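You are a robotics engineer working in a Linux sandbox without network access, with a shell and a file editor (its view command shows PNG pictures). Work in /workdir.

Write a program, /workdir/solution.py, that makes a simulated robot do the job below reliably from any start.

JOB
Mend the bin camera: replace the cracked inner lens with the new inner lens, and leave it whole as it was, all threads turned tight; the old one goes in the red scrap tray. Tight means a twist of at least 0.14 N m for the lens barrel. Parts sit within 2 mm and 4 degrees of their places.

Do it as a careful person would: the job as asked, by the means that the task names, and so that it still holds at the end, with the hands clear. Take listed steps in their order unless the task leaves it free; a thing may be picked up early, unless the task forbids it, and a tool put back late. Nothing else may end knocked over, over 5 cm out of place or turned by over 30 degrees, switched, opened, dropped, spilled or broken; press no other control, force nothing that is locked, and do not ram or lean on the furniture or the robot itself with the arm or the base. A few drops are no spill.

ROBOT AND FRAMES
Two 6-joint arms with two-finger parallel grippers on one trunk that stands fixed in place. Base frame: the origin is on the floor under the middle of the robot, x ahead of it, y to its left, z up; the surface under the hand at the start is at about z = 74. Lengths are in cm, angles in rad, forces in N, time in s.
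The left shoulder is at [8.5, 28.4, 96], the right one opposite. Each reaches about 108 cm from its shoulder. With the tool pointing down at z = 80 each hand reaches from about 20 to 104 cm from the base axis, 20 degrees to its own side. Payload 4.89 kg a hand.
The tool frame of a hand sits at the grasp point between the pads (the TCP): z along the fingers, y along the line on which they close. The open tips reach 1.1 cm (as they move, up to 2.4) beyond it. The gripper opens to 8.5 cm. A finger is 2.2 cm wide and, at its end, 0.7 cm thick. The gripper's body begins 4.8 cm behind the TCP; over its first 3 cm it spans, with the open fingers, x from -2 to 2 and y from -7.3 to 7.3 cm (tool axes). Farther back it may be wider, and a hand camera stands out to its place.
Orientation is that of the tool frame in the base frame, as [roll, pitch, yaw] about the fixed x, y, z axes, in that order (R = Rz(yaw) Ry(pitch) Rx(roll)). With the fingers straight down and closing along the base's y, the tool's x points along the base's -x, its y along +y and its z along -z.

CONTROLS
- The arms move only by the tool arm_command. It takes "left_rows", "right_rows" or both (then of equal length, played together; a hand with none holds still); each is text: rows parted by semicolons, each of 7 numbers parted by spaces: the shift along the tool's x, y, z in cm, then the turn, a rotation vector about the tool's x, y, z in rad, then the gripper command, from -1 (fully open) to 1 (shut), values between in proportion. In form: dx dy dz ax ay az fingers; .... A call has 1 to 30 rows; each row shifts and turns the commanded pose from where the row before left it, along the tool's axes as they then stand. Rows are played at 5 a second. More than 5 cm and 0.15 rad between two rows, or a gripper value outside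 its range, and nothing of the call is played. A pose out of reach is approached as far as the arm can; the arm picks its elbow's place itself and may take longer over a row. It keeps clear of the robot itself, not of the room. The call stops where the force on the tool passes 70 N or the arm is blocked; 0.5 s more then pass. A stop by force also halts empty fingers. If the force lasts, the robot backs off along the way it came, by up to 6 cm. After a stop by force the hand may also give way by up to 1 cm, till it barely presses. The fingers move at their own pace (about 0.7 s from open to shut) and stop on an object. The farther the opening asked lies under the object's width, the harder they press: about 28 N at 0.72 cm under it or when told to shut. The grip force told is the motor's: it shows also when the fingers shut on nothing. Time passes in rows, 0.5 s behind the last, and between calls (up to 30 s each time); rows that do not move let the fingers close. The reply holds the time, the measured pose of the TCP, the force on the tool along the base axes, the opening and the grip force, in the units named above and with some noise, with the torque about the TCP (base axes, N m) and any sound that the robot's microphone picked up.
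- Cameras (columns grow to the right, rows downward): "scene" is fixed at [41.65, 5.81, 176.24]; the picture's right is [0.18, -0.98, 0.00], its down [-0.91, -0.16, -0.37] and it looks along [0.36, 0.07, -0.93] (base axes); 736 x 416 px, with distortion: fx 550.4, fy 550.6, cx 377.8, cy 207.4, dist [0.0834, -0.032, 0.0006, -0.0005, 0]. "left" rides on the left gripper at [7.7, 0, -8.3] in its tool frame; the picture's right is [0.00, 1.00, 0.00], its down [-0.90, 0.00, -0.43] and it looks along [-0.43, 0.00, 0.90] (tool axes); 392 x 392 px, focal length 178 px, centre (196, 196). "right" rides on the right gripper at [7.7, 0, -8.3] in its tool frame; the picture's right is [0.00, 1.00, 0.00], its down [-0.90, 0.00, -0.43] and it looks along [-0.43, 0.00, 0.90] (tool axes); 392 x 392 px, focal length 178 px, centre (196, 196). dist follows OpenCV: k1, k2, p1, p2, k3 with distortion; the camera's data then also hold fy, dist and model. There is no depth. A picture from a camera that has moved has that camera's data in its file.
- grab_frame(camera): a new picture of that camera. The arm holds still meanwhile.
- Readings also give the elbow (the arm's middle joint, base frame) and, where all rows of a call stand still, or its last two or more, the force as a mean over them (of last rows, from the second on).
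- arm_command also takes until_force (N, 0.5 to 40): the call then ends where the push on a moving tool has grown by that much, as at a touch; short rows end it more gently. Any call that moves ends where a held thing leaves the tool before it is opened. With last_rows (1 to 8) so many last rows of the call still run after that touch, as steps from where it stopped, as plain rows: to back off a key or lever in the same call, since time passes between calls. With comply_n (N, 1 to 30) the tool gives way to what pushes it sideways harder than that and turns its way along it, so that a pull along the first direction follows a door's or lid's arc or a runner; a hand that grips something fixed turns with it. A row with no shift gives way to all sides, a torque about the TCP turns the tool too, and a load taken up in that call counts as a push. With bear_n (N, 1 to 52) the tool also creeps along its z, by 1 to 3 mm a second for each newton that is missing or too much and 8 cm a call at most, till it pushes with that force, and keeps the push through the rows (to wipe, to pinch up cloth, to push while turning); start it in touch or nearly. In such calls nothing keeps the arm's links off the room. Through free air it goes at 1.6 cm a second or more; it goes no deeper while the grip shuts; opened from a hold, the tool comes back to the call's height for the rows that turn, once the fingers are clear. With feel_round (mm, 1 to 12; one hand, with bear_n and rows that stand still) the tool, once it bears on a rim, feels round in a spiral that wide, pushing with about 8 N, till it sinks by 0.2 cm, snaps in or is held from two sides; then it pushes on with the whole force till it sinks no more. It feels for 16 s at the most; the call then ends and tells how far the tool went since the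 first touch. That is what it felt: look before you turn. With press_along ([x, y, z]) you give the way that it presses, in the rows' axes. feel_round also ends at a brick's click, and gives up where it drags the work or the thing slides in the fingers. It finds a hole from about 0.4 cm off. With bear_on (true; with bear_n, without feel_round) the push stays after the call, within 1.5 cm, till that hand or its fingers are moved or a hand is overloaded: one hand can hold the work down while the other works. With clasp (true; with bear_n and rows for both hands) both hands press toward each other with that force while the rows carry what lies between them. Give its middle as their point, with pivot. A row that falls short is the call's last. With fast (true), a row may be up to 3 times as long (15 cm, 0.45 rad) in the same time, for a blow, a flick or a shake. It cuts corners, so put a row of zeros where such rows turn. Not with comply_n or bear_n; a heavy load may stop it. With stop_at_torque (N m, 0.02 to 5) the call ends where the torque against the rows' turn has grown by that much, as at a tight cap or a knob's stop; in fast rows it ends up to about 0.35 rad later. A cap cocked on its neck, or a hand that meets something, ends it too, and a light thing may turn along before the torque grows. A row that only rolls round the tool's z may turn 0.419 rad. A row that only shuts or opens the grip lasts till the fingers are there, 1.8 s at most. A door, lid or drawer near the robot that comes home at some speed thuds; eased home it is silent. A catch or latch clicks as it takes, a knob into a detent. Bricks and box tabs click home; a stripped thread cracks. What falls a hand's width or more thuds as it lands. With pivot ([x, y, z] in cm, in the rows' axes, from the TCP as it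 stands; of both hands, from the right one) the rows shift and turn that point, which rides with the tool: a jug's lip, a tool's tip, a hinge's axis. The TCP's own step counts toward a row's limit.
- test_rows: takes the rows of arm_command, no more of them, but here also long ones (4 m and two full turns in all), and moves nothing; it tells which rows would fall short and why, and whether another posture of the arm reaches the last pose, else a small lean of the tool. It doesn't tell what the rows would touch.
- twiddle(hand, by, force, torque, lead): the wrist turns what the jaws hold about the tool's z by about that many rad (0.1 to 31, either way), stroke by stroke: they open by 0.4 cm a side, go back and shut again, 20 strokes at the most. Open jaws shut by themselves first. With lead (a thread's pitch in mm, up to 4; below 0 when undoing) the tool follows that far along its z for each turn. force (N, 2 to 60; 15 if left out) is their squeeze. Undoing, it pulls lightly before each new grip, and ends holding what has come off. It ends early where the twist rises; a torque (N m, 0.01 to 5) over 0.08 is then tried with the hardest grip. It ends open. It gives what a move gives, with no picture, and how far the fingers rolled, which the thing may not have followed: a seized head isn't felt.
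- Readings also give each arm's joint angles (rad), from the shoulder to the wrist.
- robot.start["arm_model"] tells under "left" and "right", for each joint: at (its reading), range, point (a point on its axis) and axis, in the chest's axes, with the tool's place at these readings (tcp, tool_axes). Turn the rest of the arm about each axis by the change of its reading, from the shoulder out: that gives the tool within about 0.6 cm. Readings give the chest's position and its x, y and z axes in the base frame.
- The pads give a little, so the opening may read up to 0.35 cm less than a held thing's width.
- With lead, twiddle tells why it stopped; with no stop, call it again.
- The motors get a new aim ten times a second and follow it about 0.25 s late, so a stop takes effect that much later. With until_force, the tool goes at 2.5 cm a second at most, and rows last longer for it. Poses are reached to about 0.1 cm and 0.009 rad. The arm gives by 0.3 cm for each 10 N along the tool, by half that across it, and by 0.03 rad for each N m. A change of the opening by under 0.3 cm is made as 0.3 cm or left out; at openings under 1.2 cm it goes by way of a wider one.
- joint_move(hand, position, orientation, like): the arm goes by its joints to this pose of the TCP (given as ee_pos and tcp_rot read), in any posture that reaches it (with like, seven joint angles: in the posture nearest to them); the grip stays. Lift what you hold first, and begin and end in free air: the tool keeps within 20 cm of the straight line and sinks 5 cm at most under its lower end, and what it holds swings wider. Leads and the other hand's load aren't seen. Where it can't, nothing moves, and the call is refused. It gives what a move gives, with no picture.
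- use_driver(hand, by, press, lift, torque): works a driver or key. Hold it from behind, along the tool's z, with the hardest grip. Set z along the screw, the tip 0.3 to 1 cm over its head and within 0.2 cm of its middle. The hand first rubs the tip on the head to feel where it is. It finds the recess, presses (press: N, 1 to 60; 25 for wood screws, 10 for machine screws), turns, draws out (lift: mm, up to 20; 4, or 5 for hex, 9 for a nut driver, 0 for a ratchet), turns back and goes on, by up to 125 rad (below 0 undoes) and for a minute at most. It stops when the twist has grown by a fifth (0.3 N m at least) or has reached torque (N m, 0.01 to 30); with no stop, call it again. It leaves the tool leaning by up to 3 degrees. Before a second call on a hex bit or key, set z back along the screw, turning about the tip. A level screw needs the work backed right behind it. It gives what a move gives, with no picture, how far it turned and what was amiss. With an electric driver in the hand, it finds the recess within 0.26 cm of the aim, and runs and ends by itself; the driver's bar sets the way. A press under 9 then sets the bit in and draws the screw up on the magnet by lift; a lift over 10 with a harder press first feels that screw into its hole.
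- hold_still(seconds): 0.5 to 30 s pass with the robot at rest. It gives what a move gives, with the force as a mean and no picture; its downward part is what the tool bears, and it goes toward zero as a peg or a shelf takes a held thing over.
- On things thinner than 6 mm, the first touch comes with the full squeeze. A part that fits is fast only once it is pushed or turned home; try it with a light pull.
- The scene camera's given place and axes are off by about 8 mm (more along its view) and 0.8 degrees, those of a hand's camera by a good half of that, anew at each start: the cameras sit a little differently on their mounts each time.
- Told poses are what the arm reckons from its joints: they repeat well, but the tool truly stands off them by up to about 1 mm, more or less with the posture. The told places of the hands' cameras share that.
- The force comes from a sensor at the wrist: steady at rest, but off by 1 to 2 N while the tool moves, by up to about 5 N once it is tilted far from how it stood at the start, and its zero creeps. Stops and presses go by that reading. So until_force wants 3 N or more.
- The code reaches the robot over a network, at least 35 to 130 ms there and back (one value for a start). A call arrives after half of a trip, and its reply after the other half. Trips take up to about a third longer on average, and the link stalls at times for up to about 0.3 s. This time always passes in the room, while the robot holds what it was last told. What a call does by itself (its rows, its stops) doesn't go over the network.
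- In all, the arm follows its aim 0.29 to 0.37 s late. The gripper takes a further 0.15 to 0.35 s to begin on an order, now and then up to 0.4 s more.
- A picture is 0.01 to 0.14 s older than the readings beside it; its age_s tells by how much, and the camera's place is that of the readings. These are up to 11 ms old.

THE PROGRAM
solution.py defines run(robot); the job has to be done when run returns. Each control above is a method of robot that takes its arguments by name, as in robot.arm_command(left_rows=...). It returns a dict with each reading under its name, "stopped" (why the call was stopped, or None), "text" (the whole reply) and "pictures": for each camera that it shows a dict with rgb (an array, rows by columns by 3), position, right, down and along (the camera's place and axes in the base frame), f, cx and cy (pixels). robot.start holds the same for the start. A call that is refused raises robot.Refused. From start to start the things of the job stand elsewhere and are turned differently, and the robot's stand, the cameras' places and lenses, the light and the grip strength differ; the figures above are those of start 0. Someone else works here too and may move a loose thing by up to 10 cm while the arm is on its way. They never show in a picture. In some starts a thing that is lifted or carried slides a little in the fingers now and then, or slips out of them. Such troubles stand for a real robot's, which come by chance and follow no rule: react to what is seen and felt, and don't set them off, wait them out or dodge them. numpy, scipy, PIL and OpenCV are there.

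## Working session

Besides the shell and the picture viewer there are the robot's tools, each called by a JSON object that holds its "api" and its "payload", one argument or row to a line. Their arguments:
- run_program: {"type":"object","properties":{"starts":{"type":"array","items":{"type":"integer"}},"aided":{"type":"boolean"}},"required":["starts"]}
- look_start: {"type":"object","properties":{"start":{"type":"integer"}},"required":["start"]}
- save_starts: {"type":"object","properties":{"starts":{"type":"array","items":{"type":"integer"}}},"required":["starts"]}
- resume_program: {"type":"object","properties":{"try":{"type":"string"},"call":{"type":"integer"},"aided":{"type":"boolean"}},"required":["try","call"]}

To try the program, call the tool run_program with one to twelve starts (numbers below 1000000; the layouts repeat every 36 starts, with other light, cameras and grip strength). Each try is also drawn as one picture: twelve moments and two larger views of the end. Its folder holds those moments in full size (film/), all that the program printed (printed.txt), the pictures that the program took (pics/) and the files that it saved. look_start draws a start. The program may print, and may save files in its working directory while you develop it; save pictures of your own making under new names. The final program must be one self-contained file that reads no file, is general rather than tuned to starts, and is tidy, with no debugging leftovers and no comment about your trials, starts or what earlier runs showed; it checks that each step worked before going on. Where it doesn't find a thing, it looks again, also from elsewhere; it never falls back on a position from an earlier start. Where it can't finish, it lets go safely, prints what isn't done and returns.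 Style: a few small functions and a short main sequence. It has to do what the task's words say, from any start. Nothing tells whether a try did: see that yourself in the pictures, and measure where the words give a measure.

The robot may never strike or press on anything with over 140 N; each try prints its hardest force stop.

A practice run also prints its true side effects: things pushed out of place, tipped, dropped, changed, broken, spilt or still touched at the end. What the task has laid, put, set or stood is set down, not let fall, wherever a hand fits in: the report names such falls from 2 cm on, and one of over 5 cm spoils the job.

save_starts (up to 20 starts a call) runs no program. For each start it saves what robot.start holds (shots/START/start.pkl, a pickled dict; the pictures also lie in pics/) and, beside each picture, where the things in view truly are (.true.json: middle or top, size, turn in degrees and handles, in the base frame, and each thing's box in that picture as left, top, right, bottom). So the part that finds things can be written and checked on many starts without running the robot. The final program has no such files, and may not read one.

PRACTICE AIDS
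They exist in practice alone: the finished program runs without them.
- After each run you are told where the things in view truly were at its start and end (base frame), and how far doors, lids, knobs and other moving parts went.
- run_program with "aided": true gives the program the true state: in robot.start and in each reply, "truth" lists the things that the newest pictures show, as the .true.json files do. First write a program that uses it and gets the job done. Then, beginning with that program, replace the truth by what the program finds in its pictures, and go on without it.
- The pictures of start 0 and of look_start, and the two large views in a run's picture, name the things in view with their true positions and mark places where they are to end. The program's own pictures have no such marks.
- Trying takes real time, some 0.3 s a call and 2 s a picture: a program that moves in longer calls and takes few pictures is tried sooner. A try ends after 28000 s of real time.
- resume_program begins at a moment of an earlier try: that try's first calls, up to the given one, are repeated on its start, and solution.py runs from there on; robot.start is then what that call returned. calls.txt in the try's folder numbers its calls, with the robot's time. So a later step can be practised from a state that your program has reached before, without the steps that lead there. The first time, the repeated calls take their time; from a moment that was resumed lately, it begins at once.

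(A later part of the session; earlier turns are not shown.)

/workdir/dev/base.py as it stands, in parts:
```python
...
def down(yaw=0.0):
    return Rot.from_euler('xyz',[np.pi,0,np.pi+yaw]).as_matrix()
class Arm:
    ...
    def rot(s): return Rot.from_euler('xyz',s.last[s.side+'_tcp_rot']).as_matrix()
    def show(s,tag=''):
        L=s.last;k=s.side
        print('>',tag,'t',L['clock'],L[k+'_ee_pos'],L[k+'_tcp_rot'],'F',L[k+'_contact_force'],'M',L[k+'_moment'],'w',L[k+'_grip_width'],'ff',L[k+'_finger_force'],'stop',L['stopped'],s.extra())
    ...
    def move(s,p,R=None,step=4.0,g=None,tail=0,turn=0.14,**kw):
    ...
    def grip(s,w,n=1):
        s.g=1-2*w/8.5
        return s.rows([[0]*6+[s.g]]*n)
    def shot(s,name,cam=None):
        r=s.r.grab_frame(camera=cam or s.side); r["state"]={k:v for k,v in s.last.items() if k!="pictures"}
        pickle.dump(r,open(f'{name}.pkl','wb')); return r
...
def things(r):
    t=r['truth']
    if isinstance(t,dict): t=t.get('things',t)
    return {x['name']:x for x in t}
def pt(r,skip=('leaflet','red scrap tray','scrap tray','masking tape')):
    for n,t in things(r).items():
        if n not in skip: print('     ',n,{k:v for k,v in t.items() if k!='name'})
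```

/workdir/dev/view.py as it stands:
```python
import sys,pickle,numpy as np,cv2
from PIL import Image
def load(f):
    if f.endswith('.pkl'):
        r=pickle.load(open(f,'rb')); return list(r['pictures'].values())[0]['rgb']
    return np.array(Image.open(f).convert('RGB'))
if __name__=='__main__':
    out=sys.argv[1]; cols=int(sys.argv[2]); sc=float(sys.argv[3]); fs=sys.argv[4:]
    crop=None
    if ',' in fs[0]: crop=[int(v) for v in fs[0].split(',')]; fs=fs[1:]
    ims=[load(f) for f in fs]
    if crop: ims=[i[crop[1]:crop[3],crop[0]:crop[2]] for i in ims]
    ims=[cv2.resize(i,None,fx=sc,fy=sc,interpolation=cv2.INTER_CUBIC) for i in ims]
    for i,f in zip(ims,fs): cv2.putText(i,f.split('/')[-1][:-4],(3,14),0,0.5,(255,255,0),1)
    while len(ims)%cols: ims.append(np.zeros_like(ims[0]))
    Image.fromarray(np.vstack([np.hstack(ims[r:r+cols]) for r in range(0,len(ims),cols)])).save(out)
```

```bash
cd /workdir && cat $(ls -d runs/* | tail -1)/printed.txt | cut -c1-230
```

```text
>  t 216.8 [77.51, 14.94, 84.99] [3.138, -0.001, 2.145] F [-0.5, -0.1, 0.1] M [0.03, -0.09, 0.02] w 6.84 ff 0.0 stop None []
> grip t 219.1 [77.53, 14.94, 85.0] [3.138, -0.001, 2.145] F [-0.4, 0.0, 0.5] M [0.02, -0.07, 0.01] w 4.59 ff 27.7 stop None []
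> back t 220.1 [77.51, 14.94, 84.99] [3.138, -0.002, 1.541] F [-1.3, 0.0, 0.3] M [-0.02, -0.13, 0.04] w 4.59 ff 27.3 stop None []
> back t 221.2 [77.49, 14.95, 84.99] [3.138, 0.0, 0.942] F [-1.5, 0.3, -0.1] M [-0.03, -0.15, 0.04] w 4.59 ff 27.7 stop None []
> back t 222.3 [77.47, 14.97, 84.98] [3.14, -0.002, 0.345] F [-0.8, 0.3, 0.5] M [-0.01, -0.06, 0.03] w 4.59 ff 27.7 stop None []
{'name': 'lens barrel', 'centre': [77.5, 15.0, 82.4], 'size': [4.6, 4.6, 6.7], 'yaw': -160.0, 'tilt': 0, 'foot_top_z': [79.0, 85.7]}
> turn t 223.4 [77.47, 14.96, 84.98] [3.139, -0.001, 0.443] F [-1.1, 0.2, 0.5] M [-0.02, -0.11, -0.02] w 4.59 ff 27.3 stop None []
> turn t 224.3 [77.47, 14.96, 84.98] [3.14, -0.002, 0.543] F [-0.5, -0.2, 0.3] M [-0.01, -0.07, -0.03] w 4.59 ff 27.4 stop None []
> turn t 225.2 [77.48, 14.96, 84.98] [3.14, -0.002, 0.639] F [-0.5, 0.0, 0.4] M [-0.03, -0.08, 0.0] w 4.59 ff 27.6 stop None []
> turn t 226.1 [77.48, 14.95, 84.98] [3.14, -0.002, 0.738] F [-0.5, 0.4, 0.0] M [-0.08, -0.1, -0.02] w 4.59 ff 28.1 stop None []
{'name': 'lens barrel', 'centre': [77.5, 15.0, 82.4], 'size': [4.6, 4.6, 6.7], 'yaw': -137.0, 'tilt': 0, 'foot_top_z': [79.0, 85.7]}
> turn t 227.0 [77.48, 14.95, 84.98] [3.14, -0.001, 0.836] F [-0.3, -0.1, 0.5] M [0.0, -0.05, -0.02] w 4.59 ff 27.6 stop None []
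> turn t 227.9 [77.48, 14.95, 84.99] [3.14, -0.002, 0.939] F [-0.5, -0.1, -0.4] M [-0.01, -0.09, -0.01] w 4.59 ff 27.5 stop None []
> turn t 228.7 [77.49, 14.95, 84.99] [3.14, -0.001, 1.04] F [-0.1, -0.1, 0.3] M [0.01, -0.04, -0.01] w 4.59 ff 27.8 stop None []
> turn t 229.6 [77.49, 14.94, 84.99] [3.14, -0.002, 1.143] F [-0.2, -0.1, 0.5] M [0.01, -0.06, 0.0] w 4.59 ff 27.8 stop None []
{'name': 'lens barrel', 'centre': [77.5, 15.0, 82.4], 'size': [4.6, 4.6, 6.7], 'yaw': -114.0, 'tilt': 0, 'foot_top_z': [79.0, 85.8]}
> turn t 230.6 [77.49, 14.94, 84.99] [3.14, -0.002, 1.243] F [-1.1, 0.0, 0.1] M [0.0, -0.17, -0.02] w 4.59 ff 27.4 stop None []
> turn t 231.4 [77.5, 14.94, 84.99] [3.14, -0.002, 1.339] F [-0.5, -0.1, 0.1] M [0.01, -0.11, -0.01] w 4.59 ff 27.4 stop None []
> turn t 232.3 [77.5, 14.94, 84.99] [3.14, -0.002, 1.438] F [-0.2, 0.0, 0.0] M [-0.01, -0.07, -0.02] w 4.59 ff 27.7 stop None []
> turn t 233.2 [77.5, 14.94, 85.0] [3.14, -0.002, 1.538] F [-0.2, 0.0, 0.1] M [0.0, -0.07, -0.02] w 4.59 ff 27.2 stop None []
{'name': 'lens barrel', 'centre': [77.5, 15.0, 82.4], 'size': [4.6, 4.6, 6.7], 'yaw': -91.0, 'tilt': 0, 'foot_top_z': [79.0, 85.8]}
> turn t 234.1 [77.51, 14.94, 85.0] [3.14, -0.002, 1.64] F [-0.4, -0.3, 0.2] M [0.03, -0.1, -0.01] w 4.59 ff 27.6 stop None []
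> turn t 235.0 [77.51, 14.94, 85.0] [3.14, -0.002, 1.74] F [-0.4, 0.2, 0.2] M [-0.05, -0.09, -0.01] w 4.59 ff 27.6 stop None []
> turn t 235.9 [77.52, 14.94, 85.0] [3.14, -0.002, 1.837] F [-0.5, 0.3, 0.1] M [-0.02, -0.11, -0.03] w 4.59 ff 27.6 stop None []
> turn t 236.8 [77.52, 14.94, 85.0] [3.14, -0.002, 1.937] F [-0.7, -0.1, 0.3] M [0.03, -0.13, -0.03] w 4.59 ff 27.7 stop None []
{'name': 'lens barrel', 'centre': [77.5, 15.0, 82.4], 'size': [4.6, 4.6, 6.7], 'yaw': -68.0, 'tilt': 0, 'foot_top_z': [79.0, 85.8]}
> turn t 237.7 [77.52, 14.94, 85.0] [3.14, -0.002, 2.038] F [-0.4, 0.0, 0.4] M [0.0, -0.09, -0.03] w 4.59 ff 27.3 stop None []
> turn t 238.6 [77.53, 14.94, 85.01] [3.14, -0.002, 2.14] F [-0.8, -0.2, 0.0] M [0.03, -0.12, 0.01] w 4.59 ff 27.6 stop None []
> turn t 239.4 [77.53, 14.94, 85.01] [3.14, -0.001, 2.239] F [-0.5, 0.5, -0.4] M [-0.06, -0.09, 0.02] w 4.59 ff 27.4 stop None []
> turn t 240.3 [77.53, 14.94, 85.01] [3.14, -0.002, 2.34] F [-0.6, -0.2, -0.1] M [0.03, -0.09, 0.02] w 4.59 ff 27.5 stop None []
{'name': 'lens barrel', 'centre': [77.5, 15.0, 82.4], 'size': [4.6, 4.6, 6.7], 'yaw': -45.0, 'tilt': 0, 'foot_top_z': [79.0, 85.8]}
> turn t 241.3 [77.53, 14.94, 85.01] [3.14, -0.002, 2.44] F [-0.7, 0.0, -0.1] M [0.0, -0.12, 0.01] w 4.59 ff 27.7 stop None []
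> turn t 242.1 [77.53, 14.94, 85.01] [3.14, -0.002, 2.541] F [-0.5, 0.1, 0.5] M [-0.01, -0.09, 0.01] w 4.59 ff 27.4 stop None []
> turn t 243.0 [77.53, 14.94, 85.01] [3.14, -0.002, 2.644] F [-0.8, -0.1, -0.1] M [0.03, -0.12, 0.02] w 4.59 ff 27.1 stop None []
> turn t 243.9 [77.53, 14.94, 85.01] [3.14, -0.002, 2.743] F [-0.5, -0.1, -0.3] M [0.02, -0.09, 0.01] w 4.59 ff 27.7 stop None []
{'name': 'lens barrel', 'centre': [77.5, 15.0, 82.4], 'size': [4.6, 4.6, 6.7], 'yaw': -22.0, 'tilt': 0, 'foot_top_z': [79.0, 85.8]}
> pull t 245.2 [77.53, 14.94, 85.01] [3.14, -0.002, 2.743] F [-0.2, -0.1, -0.2] M [0.0, -0.04, 0.03] w 4.59 ff 27.7 stop None []
{'name': 'lens barrel', 'centre': [77.5, 15.0, 82.4], 'size': [4.6, 4.6, 6.7], 'yaw': -22.0, 'tilt': 0, 'foot_top_z': [79.0, 85.8]}
> pull t 246.6 [77.51, 14.95, 85.08] [3.14, -0.002, 2.743] F [-0.3, 0.4, 0.1] M [-0.05, -0.06, 0.02] w 4.59 ff 27.3 stop None []
{'name': 'lens barrel', 'centre': [77.5, 15.0, 82.5], 'size': [4.6, 4.6, 6.7], 'yaw': -22.0, 'tilt': 0, 'foot_top_z': [79.1, 85.9]}
> pull t 247.9 [77.51, 14.95, 85.08] [3.14, -0.002, 2.743] F [-0.1, 0.1, -0.1] M [0.0, -0.03, 0.02] w 4.59 ff 27.6 stop None []
{'name': 'lens barrel', 'centre': [77.5, 15.0, 82.5], 'size': [4.6, 4.6, 6.7], 'yaw': -22.0, 'tilt': 0, 'foot_top_z': [79.1, 85.9]}
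> pull t 249.3 [77.51, 14.94, 85.18] [3.14, -0.002, 2.743] F [-0.7, 0.3, 0.0] M [-0.04, -0.11, 0.01] w 4.59 ff 28.2 stop None []
{'name': 'lens barrel', 'centre': [77.5, 15.0, 82.6], 'size': [4.6, 4.6, 6.7], 'yaw': -22.0, 'tilt': 0, 'foot_top_z': [79.2, 85.9]}
> pull t 250.6 [77.51, 14.94, 85.17] [3.14, -0.002, 2.743] F [-0.5, 0.4, 0.1] M [-0.04, -0.09, 0.01] w 4.59 ff 28.0 stop None []
{'name': 'lens barrel', 'centre': [77.5, 15.0, 82.6], 'size': [4.6, 4.6, 6.7], 'yaw': -22.0, 'tilt': 0, 'foot_top_z': [79.2, 85.9]}
> pull t 251.9 [77.52, 14.97, 85.26] [3.14, -0.002, 2.743] F [-0.4, 0.4, -0.8] M [-0.05, -0.06, 0.01] w 4.59 ff 27.3 stop None []
{'name': 'lens barrel', 'centre': [77.5, 15.0, 82.7], 'size': [4.6, 4.6, 6.7], 'yaw': -22.0, 'tilt': 0, 'foot_top_z': [79.3, 86.0]}
```

```bash
cd /workdir && tail -3 runs/007_start0/calls.txt; cat > dev/e5.py <<'EOF'
def c(r,n): return np.array(things(r)[n]['centre'])
def run(robot):
    A=Arm(robot,'left',g=-1)
    D=down()
    A.move([77.5,15,87],D); A.grip(5)
    A.move([77.5,15,83.57],D,tail=2); A.show()
    A.grip(0,2); A.show('grip'); pt(A.shot('p0'))
    A.move([77.5,15,85],D,step=0.3); A.show('lift'); pt(A.shot('p1'))
    A.move([66,24,85],D); A.move([66,24,77.6],D)
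    A.move([66,24,76],D,step=0.1,until_force=3); A.show('set'); pt(A.shot('p2'))
    A.grip(5,2); pt(A.shot('p3'))
    A.move([66,24,88],D); pt(A.shot('p4'))
    A.move([77.5,15,86],D); pt(A.shot('c0'))
    A.move([77.5,15,82.27],D,tail=2); pt(A.shot('c1'))
    A.grip(0,2); A.show('grip'); pt(A.shot('c2'))
    A.move([77.5,15,86],D,step=1); A.show('lift'); pt(A.shot('c3'))
    A.move([66,0,86],D); A.move([66,0,77.6],D)
    A.move([66,0,76],D,step=0.1,until_force=3); A.show('set')
    A.grip(5,2); pt(A.shot('c4'))
    A.move([66,0,88],D)
    A.move([77.5,15,86],D); pt(A.shot('m0'))
    A.move([77.5,15,82.3],D); pt(A.shot('m1'))
    A.move([77.5,15,86],D)
    l=c(A.shot('x'),'inner lens')
    A.grip(6)
    for k in range(3):
        A.move([l[0],l[1],86],D)
        A.move([l[0],l[1],79],D)
        l2=c(A.shot('n0'),'inner lens')
        if np.allclose(l,l2): break
        l=l2
    A.move([l[0],l[1],76.95],D,tail=2)
    A.grip(0,2); A.show('grip'); pt(A.shot('n1'))
    A.move([l[0],l[1],84],D); pt(A.shot('n2'))
    A.move([77.5,15,84],D,tail=2); pt(A.shot('n3'))
    for off in (0,0.1,0.2,0.3,0.4):
        A.move([77.5+off,15,83],D,tail=2); A.show('over')
        A.move([77.5+off,15,81.8],D,step=0.05,until_force=3); A.show(f'seat {off}'); print(things(A.shot('x'))['inner lens'])
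        A.move(A.cp+[0,0,1],D)
EOF
cat dev/base.py dev/e5.py > solution.py
```

```text
52 379.4 s grab_frame
53 380.3 s arm_command
54 380.3 s grab_frame
```

{"api": "resume_program", "payload": {
  "try": "runs/007_start0",
  "call": 53,
  "aided": true
}}

```text
start 0: the program ran to its end; ended at 460 s after 66 calls; force stops 1, the hardest at 77 N; side effects: cm inner is still touched; picture: runs/009_start0/film.png
truly, at the start (base frame, cm): inner lens middle [76.2, 42.9, 74.9], turned 66.0 degrees; light filter middle [77.5, 15.0, 84.1], turned -90.0 degrees; lens barrel middle [77.5, 15.0, 82.0], turned -90.0 degrees; red scrap tray top [80.5, -20.0, 74.4], turned 90.0 degrees; leaflet middle [101.9, 23.3, 87.3], turned -83.0 degrees
truly, at the end (base frame, cm): inner lens middle [77.7, 15.0, 81.6], turned 67.0 degrees; iris ring middle [69.9, 21.6, 74.9], turned -80.0 degrees; outer lens middle [67.3, 23.8, 75.8], turned -98.0 degrees; light filter middle [66.0, 24.0, 75.8], turned -98.0 degrees; cracked inner lens middle [90.0, 17.9, 74.9], turned -89.0 degrees; red scrap tray top [80.5, -20.0, 74.4], turned 90.0 degrees; leaflet middle [101.9, 23.3, 87.3], turned -83.0 degrees; scrap tray middle [80.5, -20.0, 75.5], turned -90.0 degrees
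': 'inner lens', 'centre': [77.4, 15.0, 80.5], 'size': [3.6, 3.6, 1.7], 'yaw': 66.0, 'tilt': 0, 'foot_top_z': [79.6, 81.3]}
> over t 443.4 [77.63, 14.98, 83.06] [3.142, 0.007, -3.136] F [-0.7, -0.8, 0.0] M [0.12, -0.11, 0.01] w 3.57 ff 28.0 stop None ['stops so far: 1, the hardest at 77 N']
> seat 0.2 t 447.9 [77.63, 14.96, 82.22] [-3.14, 0.005, -3.136] F [-0.2, -0.6, 0.7] M [0.08, -0.05, 0.02] w 3.57 ff 27.9 stop stopped in row 19 (left hand): the force on the tool changed by as much as was asked; the commanded pose now lies on the row's line, as far along as the tool got ['stops so far: 1, the hardest at 77 N', "stopped in row 19 (left hand): the force on the tool changed by as much as was asked; the commanded pose now lies on the row's line, as far along as the tool got"]
{'name': 'inner lens', 'centre': [77.4, 15.0, 80.2], 'size': [3.6, 3.6, 1.7], 'yaw': 67.0, 'tilt': 1, 'foot_top_z': [79.3, 81.1]}
> over t 450.1 [77.85, 15.03, 83.01] [3.135, -0.003, 3.138] F [-1.0, -0.9, -0.2] M [0.15, -0.14, 0.01] w 3.57 ff 28.1 stop None ['stops so far: 1, the hardest at 77 N']
> seat 0.3 t 453.1 [77.82, 15.0, 82.51] [3.135, -0.003, 3.138] F [-1.4, -1.0, 0.5] M [0.14, -0.17, 0.01] w 3.57 ff 27.5 stop stopped in row 12 (left hand): the force on the tool changed by as much as was asked; the commanded pose now lies on the row's line, as far along as the tool got ['stops so far: 1, the hardest at 77 N', "stopped in row 12 (left hand): the force on the tool changed by as much as was asked; the commanded pose now lies on the row's line, as far along as the tool got"]
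{'name': 'inner lens', 'centre': [77.6, 15.0, 80.5], 'size': [3.6, 3.6, 1.7], 'yaw': 66.0, 'tilt': 1, 'foot_top_z': [79.6, 81.4]}
> over t 455.4 [77.94, 15.03, 82.99] [-3.14, -0.003, 3.138] F [-1.0, -0.6, 0.6] M [0.08, -0.14, 0.02] w 3.57 ff 27.7 stop None ['stops so far: 1, the hardest at 77 N']
> seat 0.4 t 458.6 [77.89, 15.02, 82.58] [-3.14, -0.003, 3.138] F [-1.6, -1.8, 1.1] M [0.21, -0.14, 0.02] w 3.57 ff 27.4 stop stopped in row 13 (left hand): the force on the tool changed by as much as was asked; the commanded pose now lies on the row's line, as far along as the tool got ['stops so far: 1, the hardest at 77 N', "stopped in row 13 (left hand): the force on the tool changed by as much as was asked; the commanded pose now lies on the row's line, as far along as the tool got"]
{'name': 'inner lens', 'centre': [77.7, 15.0, 80.6], 'size': [3.6, 3.6, 1.7], 'yaw': 66.0, 'tilt': 0, 'foot_top_z': [79.7, 81.5]}
```

```bash
cd /workdir && cat runs/009_start0/printed.txt | sed "s/'size': \[[^]]*\], //; s/; the commanded pose.*//" | cut -c1-200 | grep -v "lens barrel"; cd runs/009_start0;  python3 ../../dev/view.py ../../pics/v.png 4 2.3 100,130,300,330 p0.pkl p1.pkl p2.pkl p3.pkl c0.pkl c2.pkl c3.pkl c4.pkl m0.pkl m1.pkl n1.pkl n3.pkl
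```

```text
>  t 388.6 [77.48, 15.05, 83.51] [-3.138, -0.002, -3.14] F [-0.3, -0.6, 0.2] M [0.09, -0.05, 0.01] w 5.04 ff 0.0 stop None []
> grip t 390.7 [77.48, 15.01, 83.54] [-3.138, -0.002, -3.138] F [-0.7, -0.8, 0.1] M [0.08, -0.1, 0.01] w 4.56 ff 27.2 stop None []
      inner lens {'centre': [76.2, 42.9, 74.9], 'yaw': 66.0, 'tilt': 0, 'foot_top_z': [74.0, 75.7]}
      light filter {'centre': [77.4, 15.0, 84.1], 'yaw': -90.0, 'tilt': 0, 'foot_top_z': [83.2, 85.0]}
> lift t 392.5 [77.51, 15.06, 85.03] [-3.138, -0.002, -3.14] F [-0.5, -0.8, -0.8] M [0.1, -0.07, 0.01] w 4.56 ff 27.2 stop None []
      inner lens {'centre': [76.2, 42.9, 74.9], 'yaw': 66.0, 'tilt': 0, 'foot_top_z': [74.0, 75.7]}
      light filter {'centre': [77.5, 15.0, 84.1], 'yaw': -90.0, 'tilt': 0, 'foot_top_z': [83.2, 85.0]}
> set t 397.2 [66.87, 24.04, 81.34] [-3.138, 0.021, -3.138] F [-0.6, -0.3, 1.3] M [0.02, -0.08, 0.01] w 4.65 ff 26.9 stop stopped in row 5 (left hand): the force on the tool changed by as much as was 
      inner lens {'centre': [76.2, 42.9, 74.9], 'yaw': 66.0, 'tilt': 0, 'foot_top_z': [74.0, 75.7]}
      outer lens {'centre': [67.3, 23.8, 75.8], 'yaw': -98.0, 'tilt': 90, 'foot_top_z': [73.6, 78.0]}
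      light filter {'centre': [66.0, 24.0, 75.8], 'yaw': -98.0, 'tilt': 90, 'foot_top_z': [73.8, 77.8]}
      inner lens {'centre': [76.2, 42.9, 74.9], 'yaw': 66.0, 'tilt': 0, 'foot_top_z': [74.0, 75.7]}
      iris ring {'centre': [69.9, 21.6, 74.9], 'yaw': -80.0, 'tilt': 180, 'foot_top_z': [74.0, 75.7]}
      outer lens {'centre': [67.3, 23.8, 75.8], 'yaw': -98.0, 'tilt': 90, 'foot_top_z': [73.7, 77.9]}
      light filter {'centre': [66.0, 24.0, 75.8], 'yaw': -98.0, 'tilt': 90, 'foot_top_z': [73.8, 77.8]}
      inner lens {'centre': [76.2, 42.9, 74.9], 'yaw': 66.0, 'tilt': 0, 'foot_top_z': [74.0, 75.7]}
      iris ring {'centre': [69.9, 21.6, 74.9], 'yaw': -80.0, 'tilt': 180, 'foot_top_z': [74.0, 75.7]}
      outer lens {'centre': [67.3, 23.8, 75.8], 'yaw': -98.0, 'tilt': 90, 'foot_top_z': [73.7, 77.9]}
      light filter {'centre': [66.0, 24.0, 75.8], 'yaw': -98.0, 'tilt': 90, 'foot_top_z': [73.8, 77.8]}
      cracked inner lens {'centre': [90.0, 17.9, 74.9], 'yaw': -89.0, 'tilt': 180, 'foot_top_z': [74.0, 75.7]}
      inner lens {'centre': [76.2, 42.9, 74.9], 'yaw': 66.0, 'tilt': 0, 'foot_top_z': [74.0, 75.7]}
      iris ring {'centre': [69.9, 21.6, 74.9], 'yaw': -80.0, 'tilt': 180, 'foot_top_z': [74.0, 75.7]}
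      outer lens {'centre': [67.3, 23.8, 75.8], 'yaw': -98.0, 'tilt': 90, 'foot_top_z': [73.7, 77.9]}
      light filter {'centre': [66.0, 24.0, 75.8], 'yaw': -98.0, 'tilt': 90, 'foot_top_z': [73.8, 77.8]}
      cracked inner lens {'centre': [90.0, 17.9, 74.9], 'yaw': -89.0, 'tilt': 180, 'foot_top_z': [74.0, 75.7]}
      inner lens {'centre': [76.2, 42.9, 74.9], 'yaw': 66.0, 'tilt': 0, 'foot_top_z': [74.0, 75.7]}
      iris ring {'centre': [69.9, 21.6, 74.9], 'yaw': -80.0, 'tilt': 180, 'foot_top_z': [74.0, 75.7]}
      outer lens {'centre': [67.3, 23.8, 75.8], 'yaw': -98.0, 'tilt': 90, 'foot_top_z': [73.7, 77.9]}
      light filter {'centre': [66.0, 24.0, 75.8], 'yaw': -98.0, 'tilt': 90, 'foot_top_z': [73.8, 77.8]}
      cracked inner lens {'centre': [90.0, 17.9, 74.9], 'yaw': -89.0, 'tilt': 180, 'foot_top_z': [74.0, 75.7]}
> grip t 404.5 [77.51, 15.03, 82.26] [3.14, 0.0, -3.138] F [-0.1, -0.5, 0.3] M [0.08, -0.03, 0.02] w 0.0 ff 23.1 stop None ['stops so far: 1, the hardest at 77 N']
      inner lens {'centre': [76.2, 42.9, 74.9], 'yaw': 66.0, 'tilt': 0, 'foot_top_z': [74.0, 75.7]}
      iris ring {'centre': [69.9, 21.6, 74.9], 'yaw': -80.0, 'tilt': 180, 'foot_top_z': [74.0, 75.7]}
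      outer lens {'centre': [67.3, 23.8, 75.8], 'yaw': -98.0, 'tilt': 90, 'foot_top_z': [73.7, 77.9]}
      light filter {'centre': [66.0, 24.0, 75.8], 'yaw': -98.0, 'tilt': 90, 'foot_top_z': [73.8, 77.8]}
> lift t 406.0 [77.5, 15.02, 85.97] [3.14, 0.0, -3.138] F [-0.9, -0.8, -0.4] M [0.11, -0.14, 0.0] w 0.0 ff 22.5 stop None ['stops so far: 1, the hardest at 77 N']
      inner lens {'centre': [76.2, 42.9, 74.9], 'yaw': 66.0, 'tilt': 0, 'foot_top_z': [74.0, 75.7]}
      iris ring {'centre': [69.9, 21.6, 74.9], 'yaw': -80.0, 'tilt': 180, 'foot_top_z': [74.0, 75.7]}
      outer lens {'centre': [67.3, 23.8, 75.8], 'yaw': -98.0, 'tilt': 90, 'foot_top_z': [73.7, 77.9]}
      light filter {'centre': [66.0, 24.0, 75.8], 'yaw': -98.0, 'tilt': 90, 'foot_top_z': [73.8, 77.8]}
      cracked inner lens {'centre': [90.0, 17.9, 74.9], 'yaw': -89.0, 'tilt': 180, 'foot_top_z': [74.0, 75.7]}
> set t 412.4 [65.95, 0.04, 76.39] [3.14, 0.0, -3.138] F [-1.1, -0.5, 0.5] M [0.08, -0.15, 0.02] w 0.0 ff 22.3 stop stopped in row 14 (left hand): the force on the tool changed by as much as was asked
      inner lens {'centre': [76.2, 42.9, 74.9], 'yaw': 66.0, 'tilt': 0, 'foot_top_z': [74.0, 75.7]}
      light filter {'centre': [66.0, 24.0, 75.8], 'yaw': -98.0, 'tilt': 90, 'foot_top_z': [73.8, 77.8]}
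      inner lens {'centre': [76.2, 42.9, 74.9], 'yaw': 66.0, 'tilt': 0, 'foot_top_z': [74.0, 75.7]}
      iris ring {'centre': [69.9, 21.6, 74.9], 'yaw': -80.0, 'tilt': 180, 'foot_top_z': [74.0, 75.7]}
      outer lens {'centre': [67.3, 23.8, 75.8], 'yaw': -98.0, 'tilt': 90, 'foot_top_z': [73.7, 77.9]}
      light filter {'centre': [66.0, 24.0, 75.8], 'yaw': -98.0, 'tilt': 90, 'foot_top_z': [73.8, 77.8]}
      cracked inner lens {'centre': [90.0, 17.9, 74.9], 'yaw': -89.0, 'tilt': 180, 'foot_top_z': [74.0, 75.7]}
      inner lens {'centre': [76.2, 42.9, 74.9], 'yaw': 66.0, 'tilt': 0, 'foot_top_z': [74.0, 75.7]}
      iris ring {'centre': [69.9, 21.6, 74.9], 'yaw': -80.0, 'tilt': 180, 'foot_top_z': [74.0, 75.7]}
      outer lens {'centre': [67.3, 23.8, 75.8], 'yaw': -98.0, 'tilt': 90, 'foot_top_z': [73.7, 77.9]}
      light filter {'centre': [66.0, 24.0, 75.8], 'yaw': -98.0, 'tilt': 90, 'foot_top_z': [73.8, 77.8]}
      cracked inner lens {'centre': [90.0, 17.9, 74.9], 'yaw': -89.0, 'tilt': 180, 'foot_top_z': [74.0, 75.7]}
> grip t 426.5 [76.4, 42.91, 76.86] [-3.138, -0.003, 3.138] F [-0.8, -1.0, 0.1] M [0.14, -0.11, 0.01] w 3.57 ff 27.7 stop None ['stops so far: 1, the hardest at 77 N']
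      inner lens {'centre': [76.2, 42.9, 74.9], 'yaw': 66.0, 'tilt': 0, 'foot_top_z': [74.0, 75.8]}
      light filter {'centre': [66.0, 24.0, 75.8], 'yaw': -98.0, 'tilt': 90, 'foot_top_z': [73.8, 77.8]}
      inner lens {'centre': [76.2, 42.9, 81.9], 'yaw': 66.0, 'tilt': 0, 'foot_top_z': [81.0, 82.8]}
      light filter {'centre': [66.0, 24.0, 75.8], 'yaw': -98.0, 'tilt': 90, 'foot_top_z': [73.8, 77.8]}
      cracked inner lens {'centre': [90.0, 17.9, 74.9], 'yaw': -89.0, 'tilt': 180, 'foot_top_z': [74.0, 75.7]}
      inner lens {'centre': [77.4, 15.0, 81.9], 'yaw': 66.0, 'tilt': 0, 'foot_top_z': [81.0, 82.8]}
      iris ring {'centre': [69.9, 21.6, 74.9], 'yaw': -80.0, 'tilt': 180, 'foot_top_z': [74.0, 75.7]}
      outer lens {'centre': [67.3, 23.8, 75.8], 'yaw': -98.0, 'tilt': 90, 'foot_top_z': [73.7, 77.9]}
      light filter {'centre': [66.0, 24.0, 75.8], 'yaw': -98.0, 'tilt': 90, 'foot_top_z': [73.8, 77.8]}
      cracked inner lens {'centre': [90.0, 17.9, 74.9], 'yaw': -89.0, 'tilt': 180, 'foot_top_z': [74.0, 75.7]}
> over t 431.5 [77.64, 14.97, 82.94] [-3.138, -0.003, 3.138] F [-0.8, -0.2, 0.2] M [0.02, -0.13, 0.03] w 3.57 ff 27.9 stop None ['stops so far: 1, the hardest at 77 N']
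> seat 0 t 435.4 [77.65, 14.97, 82.2] [-3.138, -0.003, 3.138] F [-0.6, -0.7, 0.5] M [0.08, -0.11, 0.02] w 3.57 ff 27.9 stop stopped in row 17 (left hand): the force on the tool changed by as much as w
{'name': 'inner lens', 'centre': [77.4, 15.0, 80.2], 'yaw': 66.0, 'tilt': 0, 'foot_top_z': [79.3, 81.1]}
> over t 437.6 [77.53, 14.95, 82.97] [-3.138, -0.003, 3.138] F [-1.0, -0.5, 0.1] M [0.08, -0.16, 0.0] w 3.57 ff 27.5 stop None ['stops so far: 1, the hardest at 77 N']
> seat 0.1 t 441.2 [77.63, 14.98, 82.42] [-3.14, -0.002, 3.138] F [1.0, -0.2, -0.7] M [0.11, -0.13, 0.01] w 3.57 ff 27.7 stop stopped in row 15 (left hand): the force on the tool changed by as much as
{'name': 'inner lens', 'centre': [77.4, 15.0, 80.5], 'yaw': 66.0, 'tilt': 0, 'foot_top_z': [79.6, 81.3]}
> over t 443.4 [77.63, 14.98, 83.06] [3.142, 0.007, -3.136] F [-0.7, -0.8, 0.0] M [0.12, -0.11, 0.01] w 3.57 ff 28.0 stop None ['stops so far: 1, the hardest at 77 N']
> seat 0.2 t 447.9 [77.63, 14.96, 82.22] [-3.14, 0.005, -3.136] F [-0.2, -0.6, 0.7] M [0.08, -0.05, 0.02] w 3.57 ff 27.9 stop stopped in row 19 (left hand): the force on the tool changed by as much as
{'name': 'inner lens', 'centre': [77.4, 15.0, 80.2], 'yaw': 67.0, 'tilt': 1, 'foot_top_z': [79.3, 81.1]}
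> over t 450.1 [77.85, 15.03, 83.01] [3.135, -0.003, 3.138] F [-1.0, -0.9, -0.2] M [0.15, -0.14, 0.01] w 3.57 ff 28.1 stop None ['stops so far: 1, the hardest at 77 N']
> seat 0.3 t 453.1 [77.82, 15.0, 82.51] [3.135, -0.003, 3.138] F [-1.4, -1.0, 0.5] M [0.14, -0.17, 0.01] w 3.57 ff 27.5 stop stopped in row 12 (left hand): the force on the tool changed by as much as 
{'name': 'inner lens', 'centre': [77.6, 15.0, 80.5], 'yaw': 66.0, 'tilt': 1, 'foot_top_z': [79.6, 81.4]}
> over t 455.4 [77.94, 15.03, 82.99] [-3.14, -0.003, 3.138] F [-1.0, -0.6, 0.6] M [0.08, -0.14, 0.02] w 3.57 ff 27.7 stop None ['stops so far: 1, the hardest at 77 N']
> seat 0.4 t 458.6 [77.89, 15.02, 82.58] [-3.14, -0.003, 3.138] F [-1.6, -1.8, 1.1] M [0.21, -0.14, 0.02] w 3.57 ff 27.4 stop stopped in row 13 (left hand): the force on the tool changed by as much as
{'name': 'inner lens', 'centre': [77.7, 15.0, 80.6], 'yaw': 66.0, 'tilt': 0, 'foot_top_z': [79.7, 81.5]}
```

View /workdir/pics/v.png

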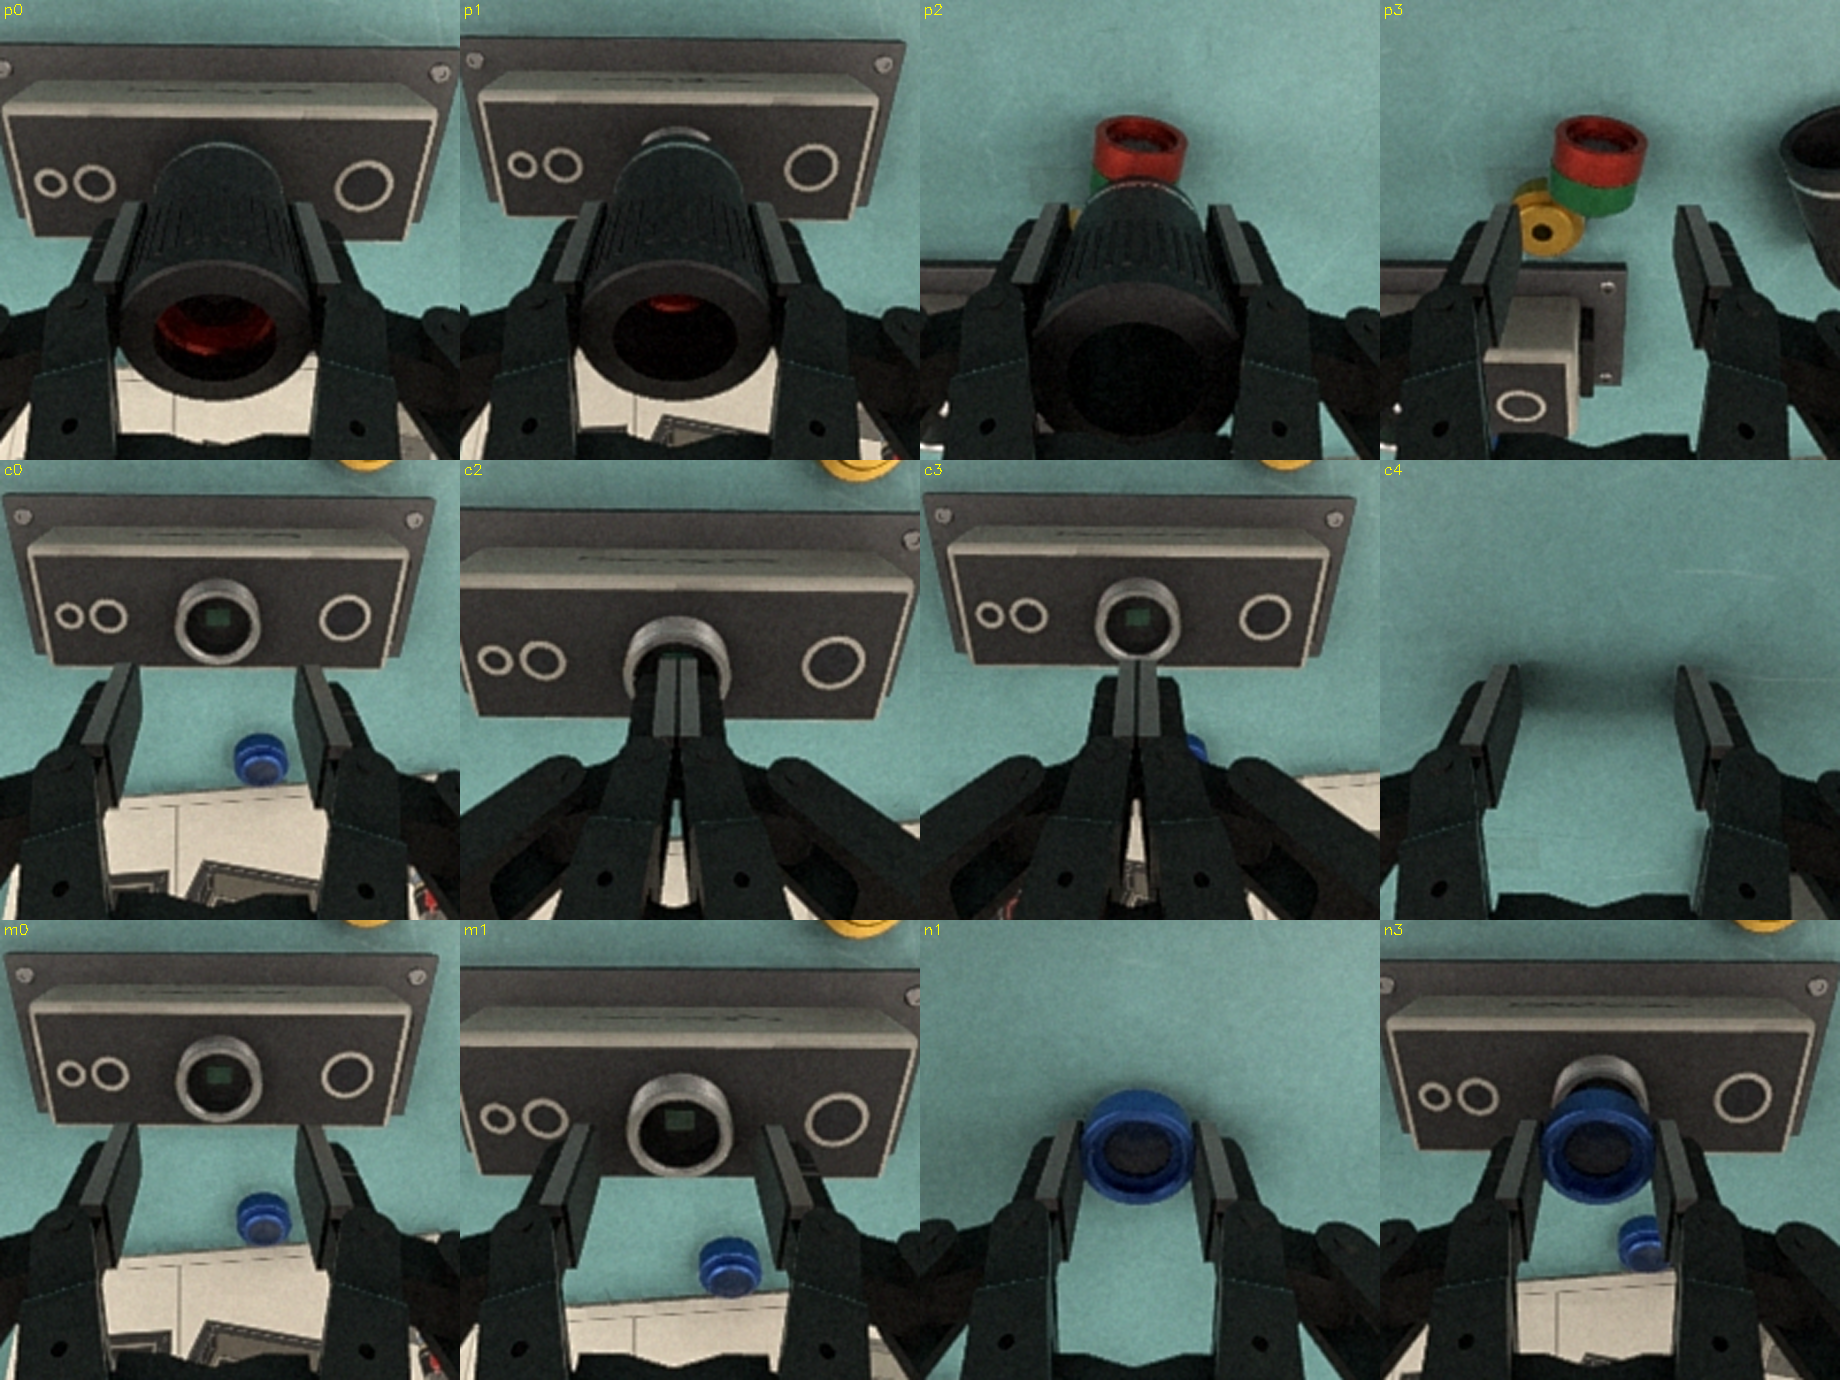

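```bash
cd /workdir && cat > dev/e6.py <<'EOF'
def err(A,tag):
    e=A.pos-A.cp; r=Rot.from_matrix(A.rot@A.cR.T).as_rotvec()
    print(tag,np.round(e,2),np.round(r*1000).astype(int),A.last['clock'])
def run(robot):
    A=Arm(robot,'left'); D=down()
    m=robot.start['arm_model']['left']
    print(A.cp,m['tcp'])
    rng=np.random.default_rng(0)
    for k in range(6):
        p=np.array([70,20,90])+rng.uniform(-10,10,3)*[1,1,0.3]
        D=down(rng.uniform(-1,1))
        A.move(p,D); err(A,'big')
        A.move(p,D,tail=3); err(A,'  still')
        A.move(p-[0,0,1],D,step=0.25); err(A,'  down .25')
        A.move(p-[0,0,2],D,step=0.1); err(A,'  down .1')
        A.move(p-[0,0,3],D,step=1); err(A,'  down 1')
        A.move(p-[0,0,4],D,step=0.1,until_force=3); err(A,'  down uf')
    for k in range(8):
        A.move(A.cp+[0.03,0,0],D); err(A,'  x+.03')
    for k in range(8):
        A.move(A.cp+[0,0.03,0],D); err(A,'  y+.03')
    for k in range(5):
        A.move(A.cp,A.cR@Rot.from_rotvec([0.003,0,0]).as_matrix()); err(A,'  rx+.003')
    print(robot.test_rows(left_rows='-30 0 0 0 0 0 -1; -10 0 0 0 0 0 -1'))
    print(robot.test_rows(left_rows='1 0 0 0 0 0 -1'))
    print(robot.test_rows(left_rows='0 0 0 0 0 4 -1'))
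EOF
cat dev/base.py dev/e6.py > solution.py
```

```text
(no output)
```

{"api": "run_program", "payload": {
  "starts": [0]
}}

```text
start 0: the program ran to its end; ended at 85 s after 60 calls; force stops 0; side effects: none; picture: runs/010_start0/film.png
truly, at the start (base frame, cm): inner lens middle [76.2, 42.9, 74.9], turned 66.0 degrees; light filter middle [77.5, 15.0, 84.1], turned -90.0 degrees; lens barrel middle [77.5, 15.0, 82.0], turned -90.0 degrees; red scrap tray top [80.5, -20.0, 74.4], turned 90.0 degrees; leaflet middle [101.9, 23.3, 87.3], turned -83.0 degrees
truly, at the end (base frame, cm): inner lens middle [76.2, 42.9, 74.9], turned 66.0 degrees; light filter middle [77.5, 15.0, 84.1], turned -90.0 degrees; lens barrel middle [77.5, 15.0, 82.0], turned -90.0 degrees; red scrap tray top [80.5, -20.0, 74.4], turned 90.0 degrees; scrap tray middle [80.5, -20.0, 75.5], turned -90.0 degrees; leaflet middle [101.9, 23.3, 87.3], turned -83.0 degrees
.01 -0.06] [-4 12 -1] 46.0
big [ 0.03  0.   -0.08] [-5 10  4] 47.5
  still [ 0.03 -0.02 -0.07] [-4 12  3] 49.0
  down .25 [ 0.03  0.   -0.06] [-4 12  3] 50.5
  down .1 [ 0.07 -0.01 -0.13] [-4 12  3] 53.2
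  down 1 [ 0.04 -0.15  0.45] [-19  10  -1] 54.3
  down uf [0. 0. 0.] [0 0 0] 55.6
big [-0.06  0.04 -0.25] [19 -2 -2] 57.3
  still [-0.02  0.06 -0.24] [17  3 -3] 58.8
  down .25 [ 0.02  0.08 -0.22] [17  3 -3] 60.3
  down .1 [ 0.    0.08 -0.22] [17  3 -3] 63.0
  down 1 [ 0.01  0.07 -0.23] [17  3 -3] 64.0
  down uf [ 0.02  0.08 -0.21] [17  3 -3] 66.7
  x+.03 [-0.01  0.08 -0.2 ] [17  3 -3] 67.6
  x+.03 [-0.05  0.08 -0.2 ] [17  3 -3] 68.5
  x+.03 [-0.07  0.08 -0.2 ] [17  3 -3] 69.3
  x+.03 [ 0.02  0.11 -0.22] [17  3 -3] 70.2
  x+.03 [-0.01  0.1  -0.21] [17  3 -3] 71.1
  x+.03 [-0.04  0.1  -0.21] [17  3 -3] 72.0
  x+.03 [ 0.01  0.13 -0.21] [17  3 -3] 72.8
  x+.03 [-0.02  0.13 -0.2 ] [17  3 -3] 73.7
  y+.03 [-0.02  0.1  -0.2 ] [17  3 -3] 74.6
  y+.03 [-0.02  0.07 -0.2 ] [17  3 -3] 75.5
  y+.03 [-0.03  0.13 -0.19] [17  3 -3] 76.4
  y+.03 [-0.03  0.1  -0.2 ] [17  3 -3] 77.2
  y+.03 [-0.03  0.07 -0.2 ] [17  3 -3] 78.1
  y+.03 [-0.03  0.14 -0.18] [17  3 -3] 79.0
  y+.03 [-0.04  0.11 -0.19] [17  3 -3] 79.9
  y+.03 [-0.04  0.08 -0.19] [17  3 -3] 80.8
  rx+.003 [-0.04  0.08 -0.19] [20  4 -3] 81.6
  rx+.003 [-0.04  0.08 -0.19] [23  5 -3] 82.5
  rx+.003 [ 0.05  0.1  -0.21] [17  3 -3] 83.4
  rx+.003 [ 0.05  0.1  -0.21] [20  4 -3] 84.2
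  rx+.003 [ 0.05  0.1  -0.21] [23  5 -3] 85.1
{'stopped': None, 'text': 'left hand would fall short: row 2 (row 2: joint 3 at its end (1 is at the shoulder); short by 3.8 cm and 0.0 rad; no clear posture reaches the last pose from here; it does with the tool turned by [0.157, -0.506, 0.0] rad about the base axes)', 'left hand would fall short': 'row 2 (row 2: joint 3 at its end (1 is at the shoulder); short by 3.8 cm and 0.0 rad; no clear posture reaches the last pose from here; it does with the tool turned by [0.157, -0.506, 0.0] rad about the base axes)', 'pictures': {}}
{'stopped': None, 'text': 'every row is in reach', 'every row is in reach': '', 'pictures': {}}
{'stopped': None, 'text': 'left hand would fall short: row 1 (row 1: joint 6 at its end (1 is at the shoulder); short by 0.1 cm and 0.367 rad; another posture of the arm reaches the last pose)', 'left hand would fall short': 'row 1 (row 1: joint 6 at its end (1 is at the shoulder); short by 0.1 cm and 0.367 rad; another posture of the arm reaches the last pose)', 'pictures': {}}
```

```bash
cd /workdir && head -40 $(ls -d runs/* | tail -1)/printed.txt | cut -c1-230
```

```text
[ 68.61  39.93 107.16] [68.62, 39.93, 11.16]
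big [ 0.01 -0.06 -0.05] [ 6  3 -2] 2.3
  still [ 0.02 -0.02 -0.02] [4 5 0] 3.8
  down .25 [ 0.02 -0.02  0.18] [ 5 -1  0] 5.2
  down .1 [0.34 0.18 0.83] [ 13 -24   5] 7.9
  down 1 [0.48 0.27 1.66] [ 19 -48   9] 9.0
  down uf [0. 0. 0.] [0 0 0] 10.4
big [ 0.07  0.06 -0.18] [-6 10  4] 13.3
  still [ 0.07  0.03 -0.16] [-4 11  2] 14.8
  down .25 [ 0.06  0.04 -0.18] [-4 11  2] 16.2
  down .1 [ 0.05  0.02 -0.16] [-4 11  2] 18.9
  down 1 [ 0.06  0.02 -0.18] [-4 11  2] 20.0
  down uf [ 0.06  0.   -0.15] [-4 11  2] 22.7
big [ 0.1   0.05 -0.1 ] [-6  9  3] 25.6
  still [ 0.09  0.04 -0.12] [-4 10  5] 27.0
  down .25 [ 0.11  0.06 -0.1 ] [-4 10  5] 28.5
  down .1 [ 0.08  0.05 -0.11] [-4 10  5] 31.2
  down 1 [ 0.1   0.03 -0.07] [-4 10  5] 32.3
  down uf [ 0.03  0.04 -0.08] [-4 10  5] 35.0
big [ 0.09  0.02 -0.13] [ 1 14 -1] 36.6
  still [ 0.08 -0.   -0.13] [-4 12 -1] 38.1
  down .25 [ 0.12 -0.   -0.11] [-4 12 -1] 39.6
  down .1 [ 0.1   0.03 -0.09] [-4 12 -1] 42.3
  down 1 [ 0.1   0.01 -0.09] [-4 12 -1] 43.3
  down uf [ 0.07  0.01 -0.06] [-4 12 -1] 46.0
big [ 0.03  0.   -0.08] [-5 10  4] 47.5
  still [ 0.03 -0.02 -0.07] [-4 12  3] 49.0
  down .25 [ 0.03  0.   -0.06] [-4 12  3] 50.5
  down .1 [ 0.07 -0.01 -0.13] [-4 12  3] 53.2
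  down 1 [ 0.04 -0.15  0.45] [-19  10  -1] 54.3
  down uf [0. 0. 0.] [0 0 0] 55.6
big [-0.06  0.04 -0.25] [19 -2 -2] 57.3
  still [-0.02  0.06 -0.24] [17  3 -3] 58.8
  down .25 [ 0.02  0.08 -0.22] [17  3 -3] 60.3
  down .1 [ 0.    0.08 -0.22] [17  3 -3] 63.0
  down 1 [ 0.01  0.07 -0.23] [17  3 -3] 64.0
  down uf [ 0.02  0.08 -0.21] [17  3 -3] 66.7
  x+.03 [-0.01  0.08 -0.2 ] [17  3 -3] 67.6
  x+.03 [-0.05  0.08 -0.2 ] [17  3 -3] 68.5
  x+.03 [-0.07  0.08 -0.2 ] [17  3 -3] 69.3
```

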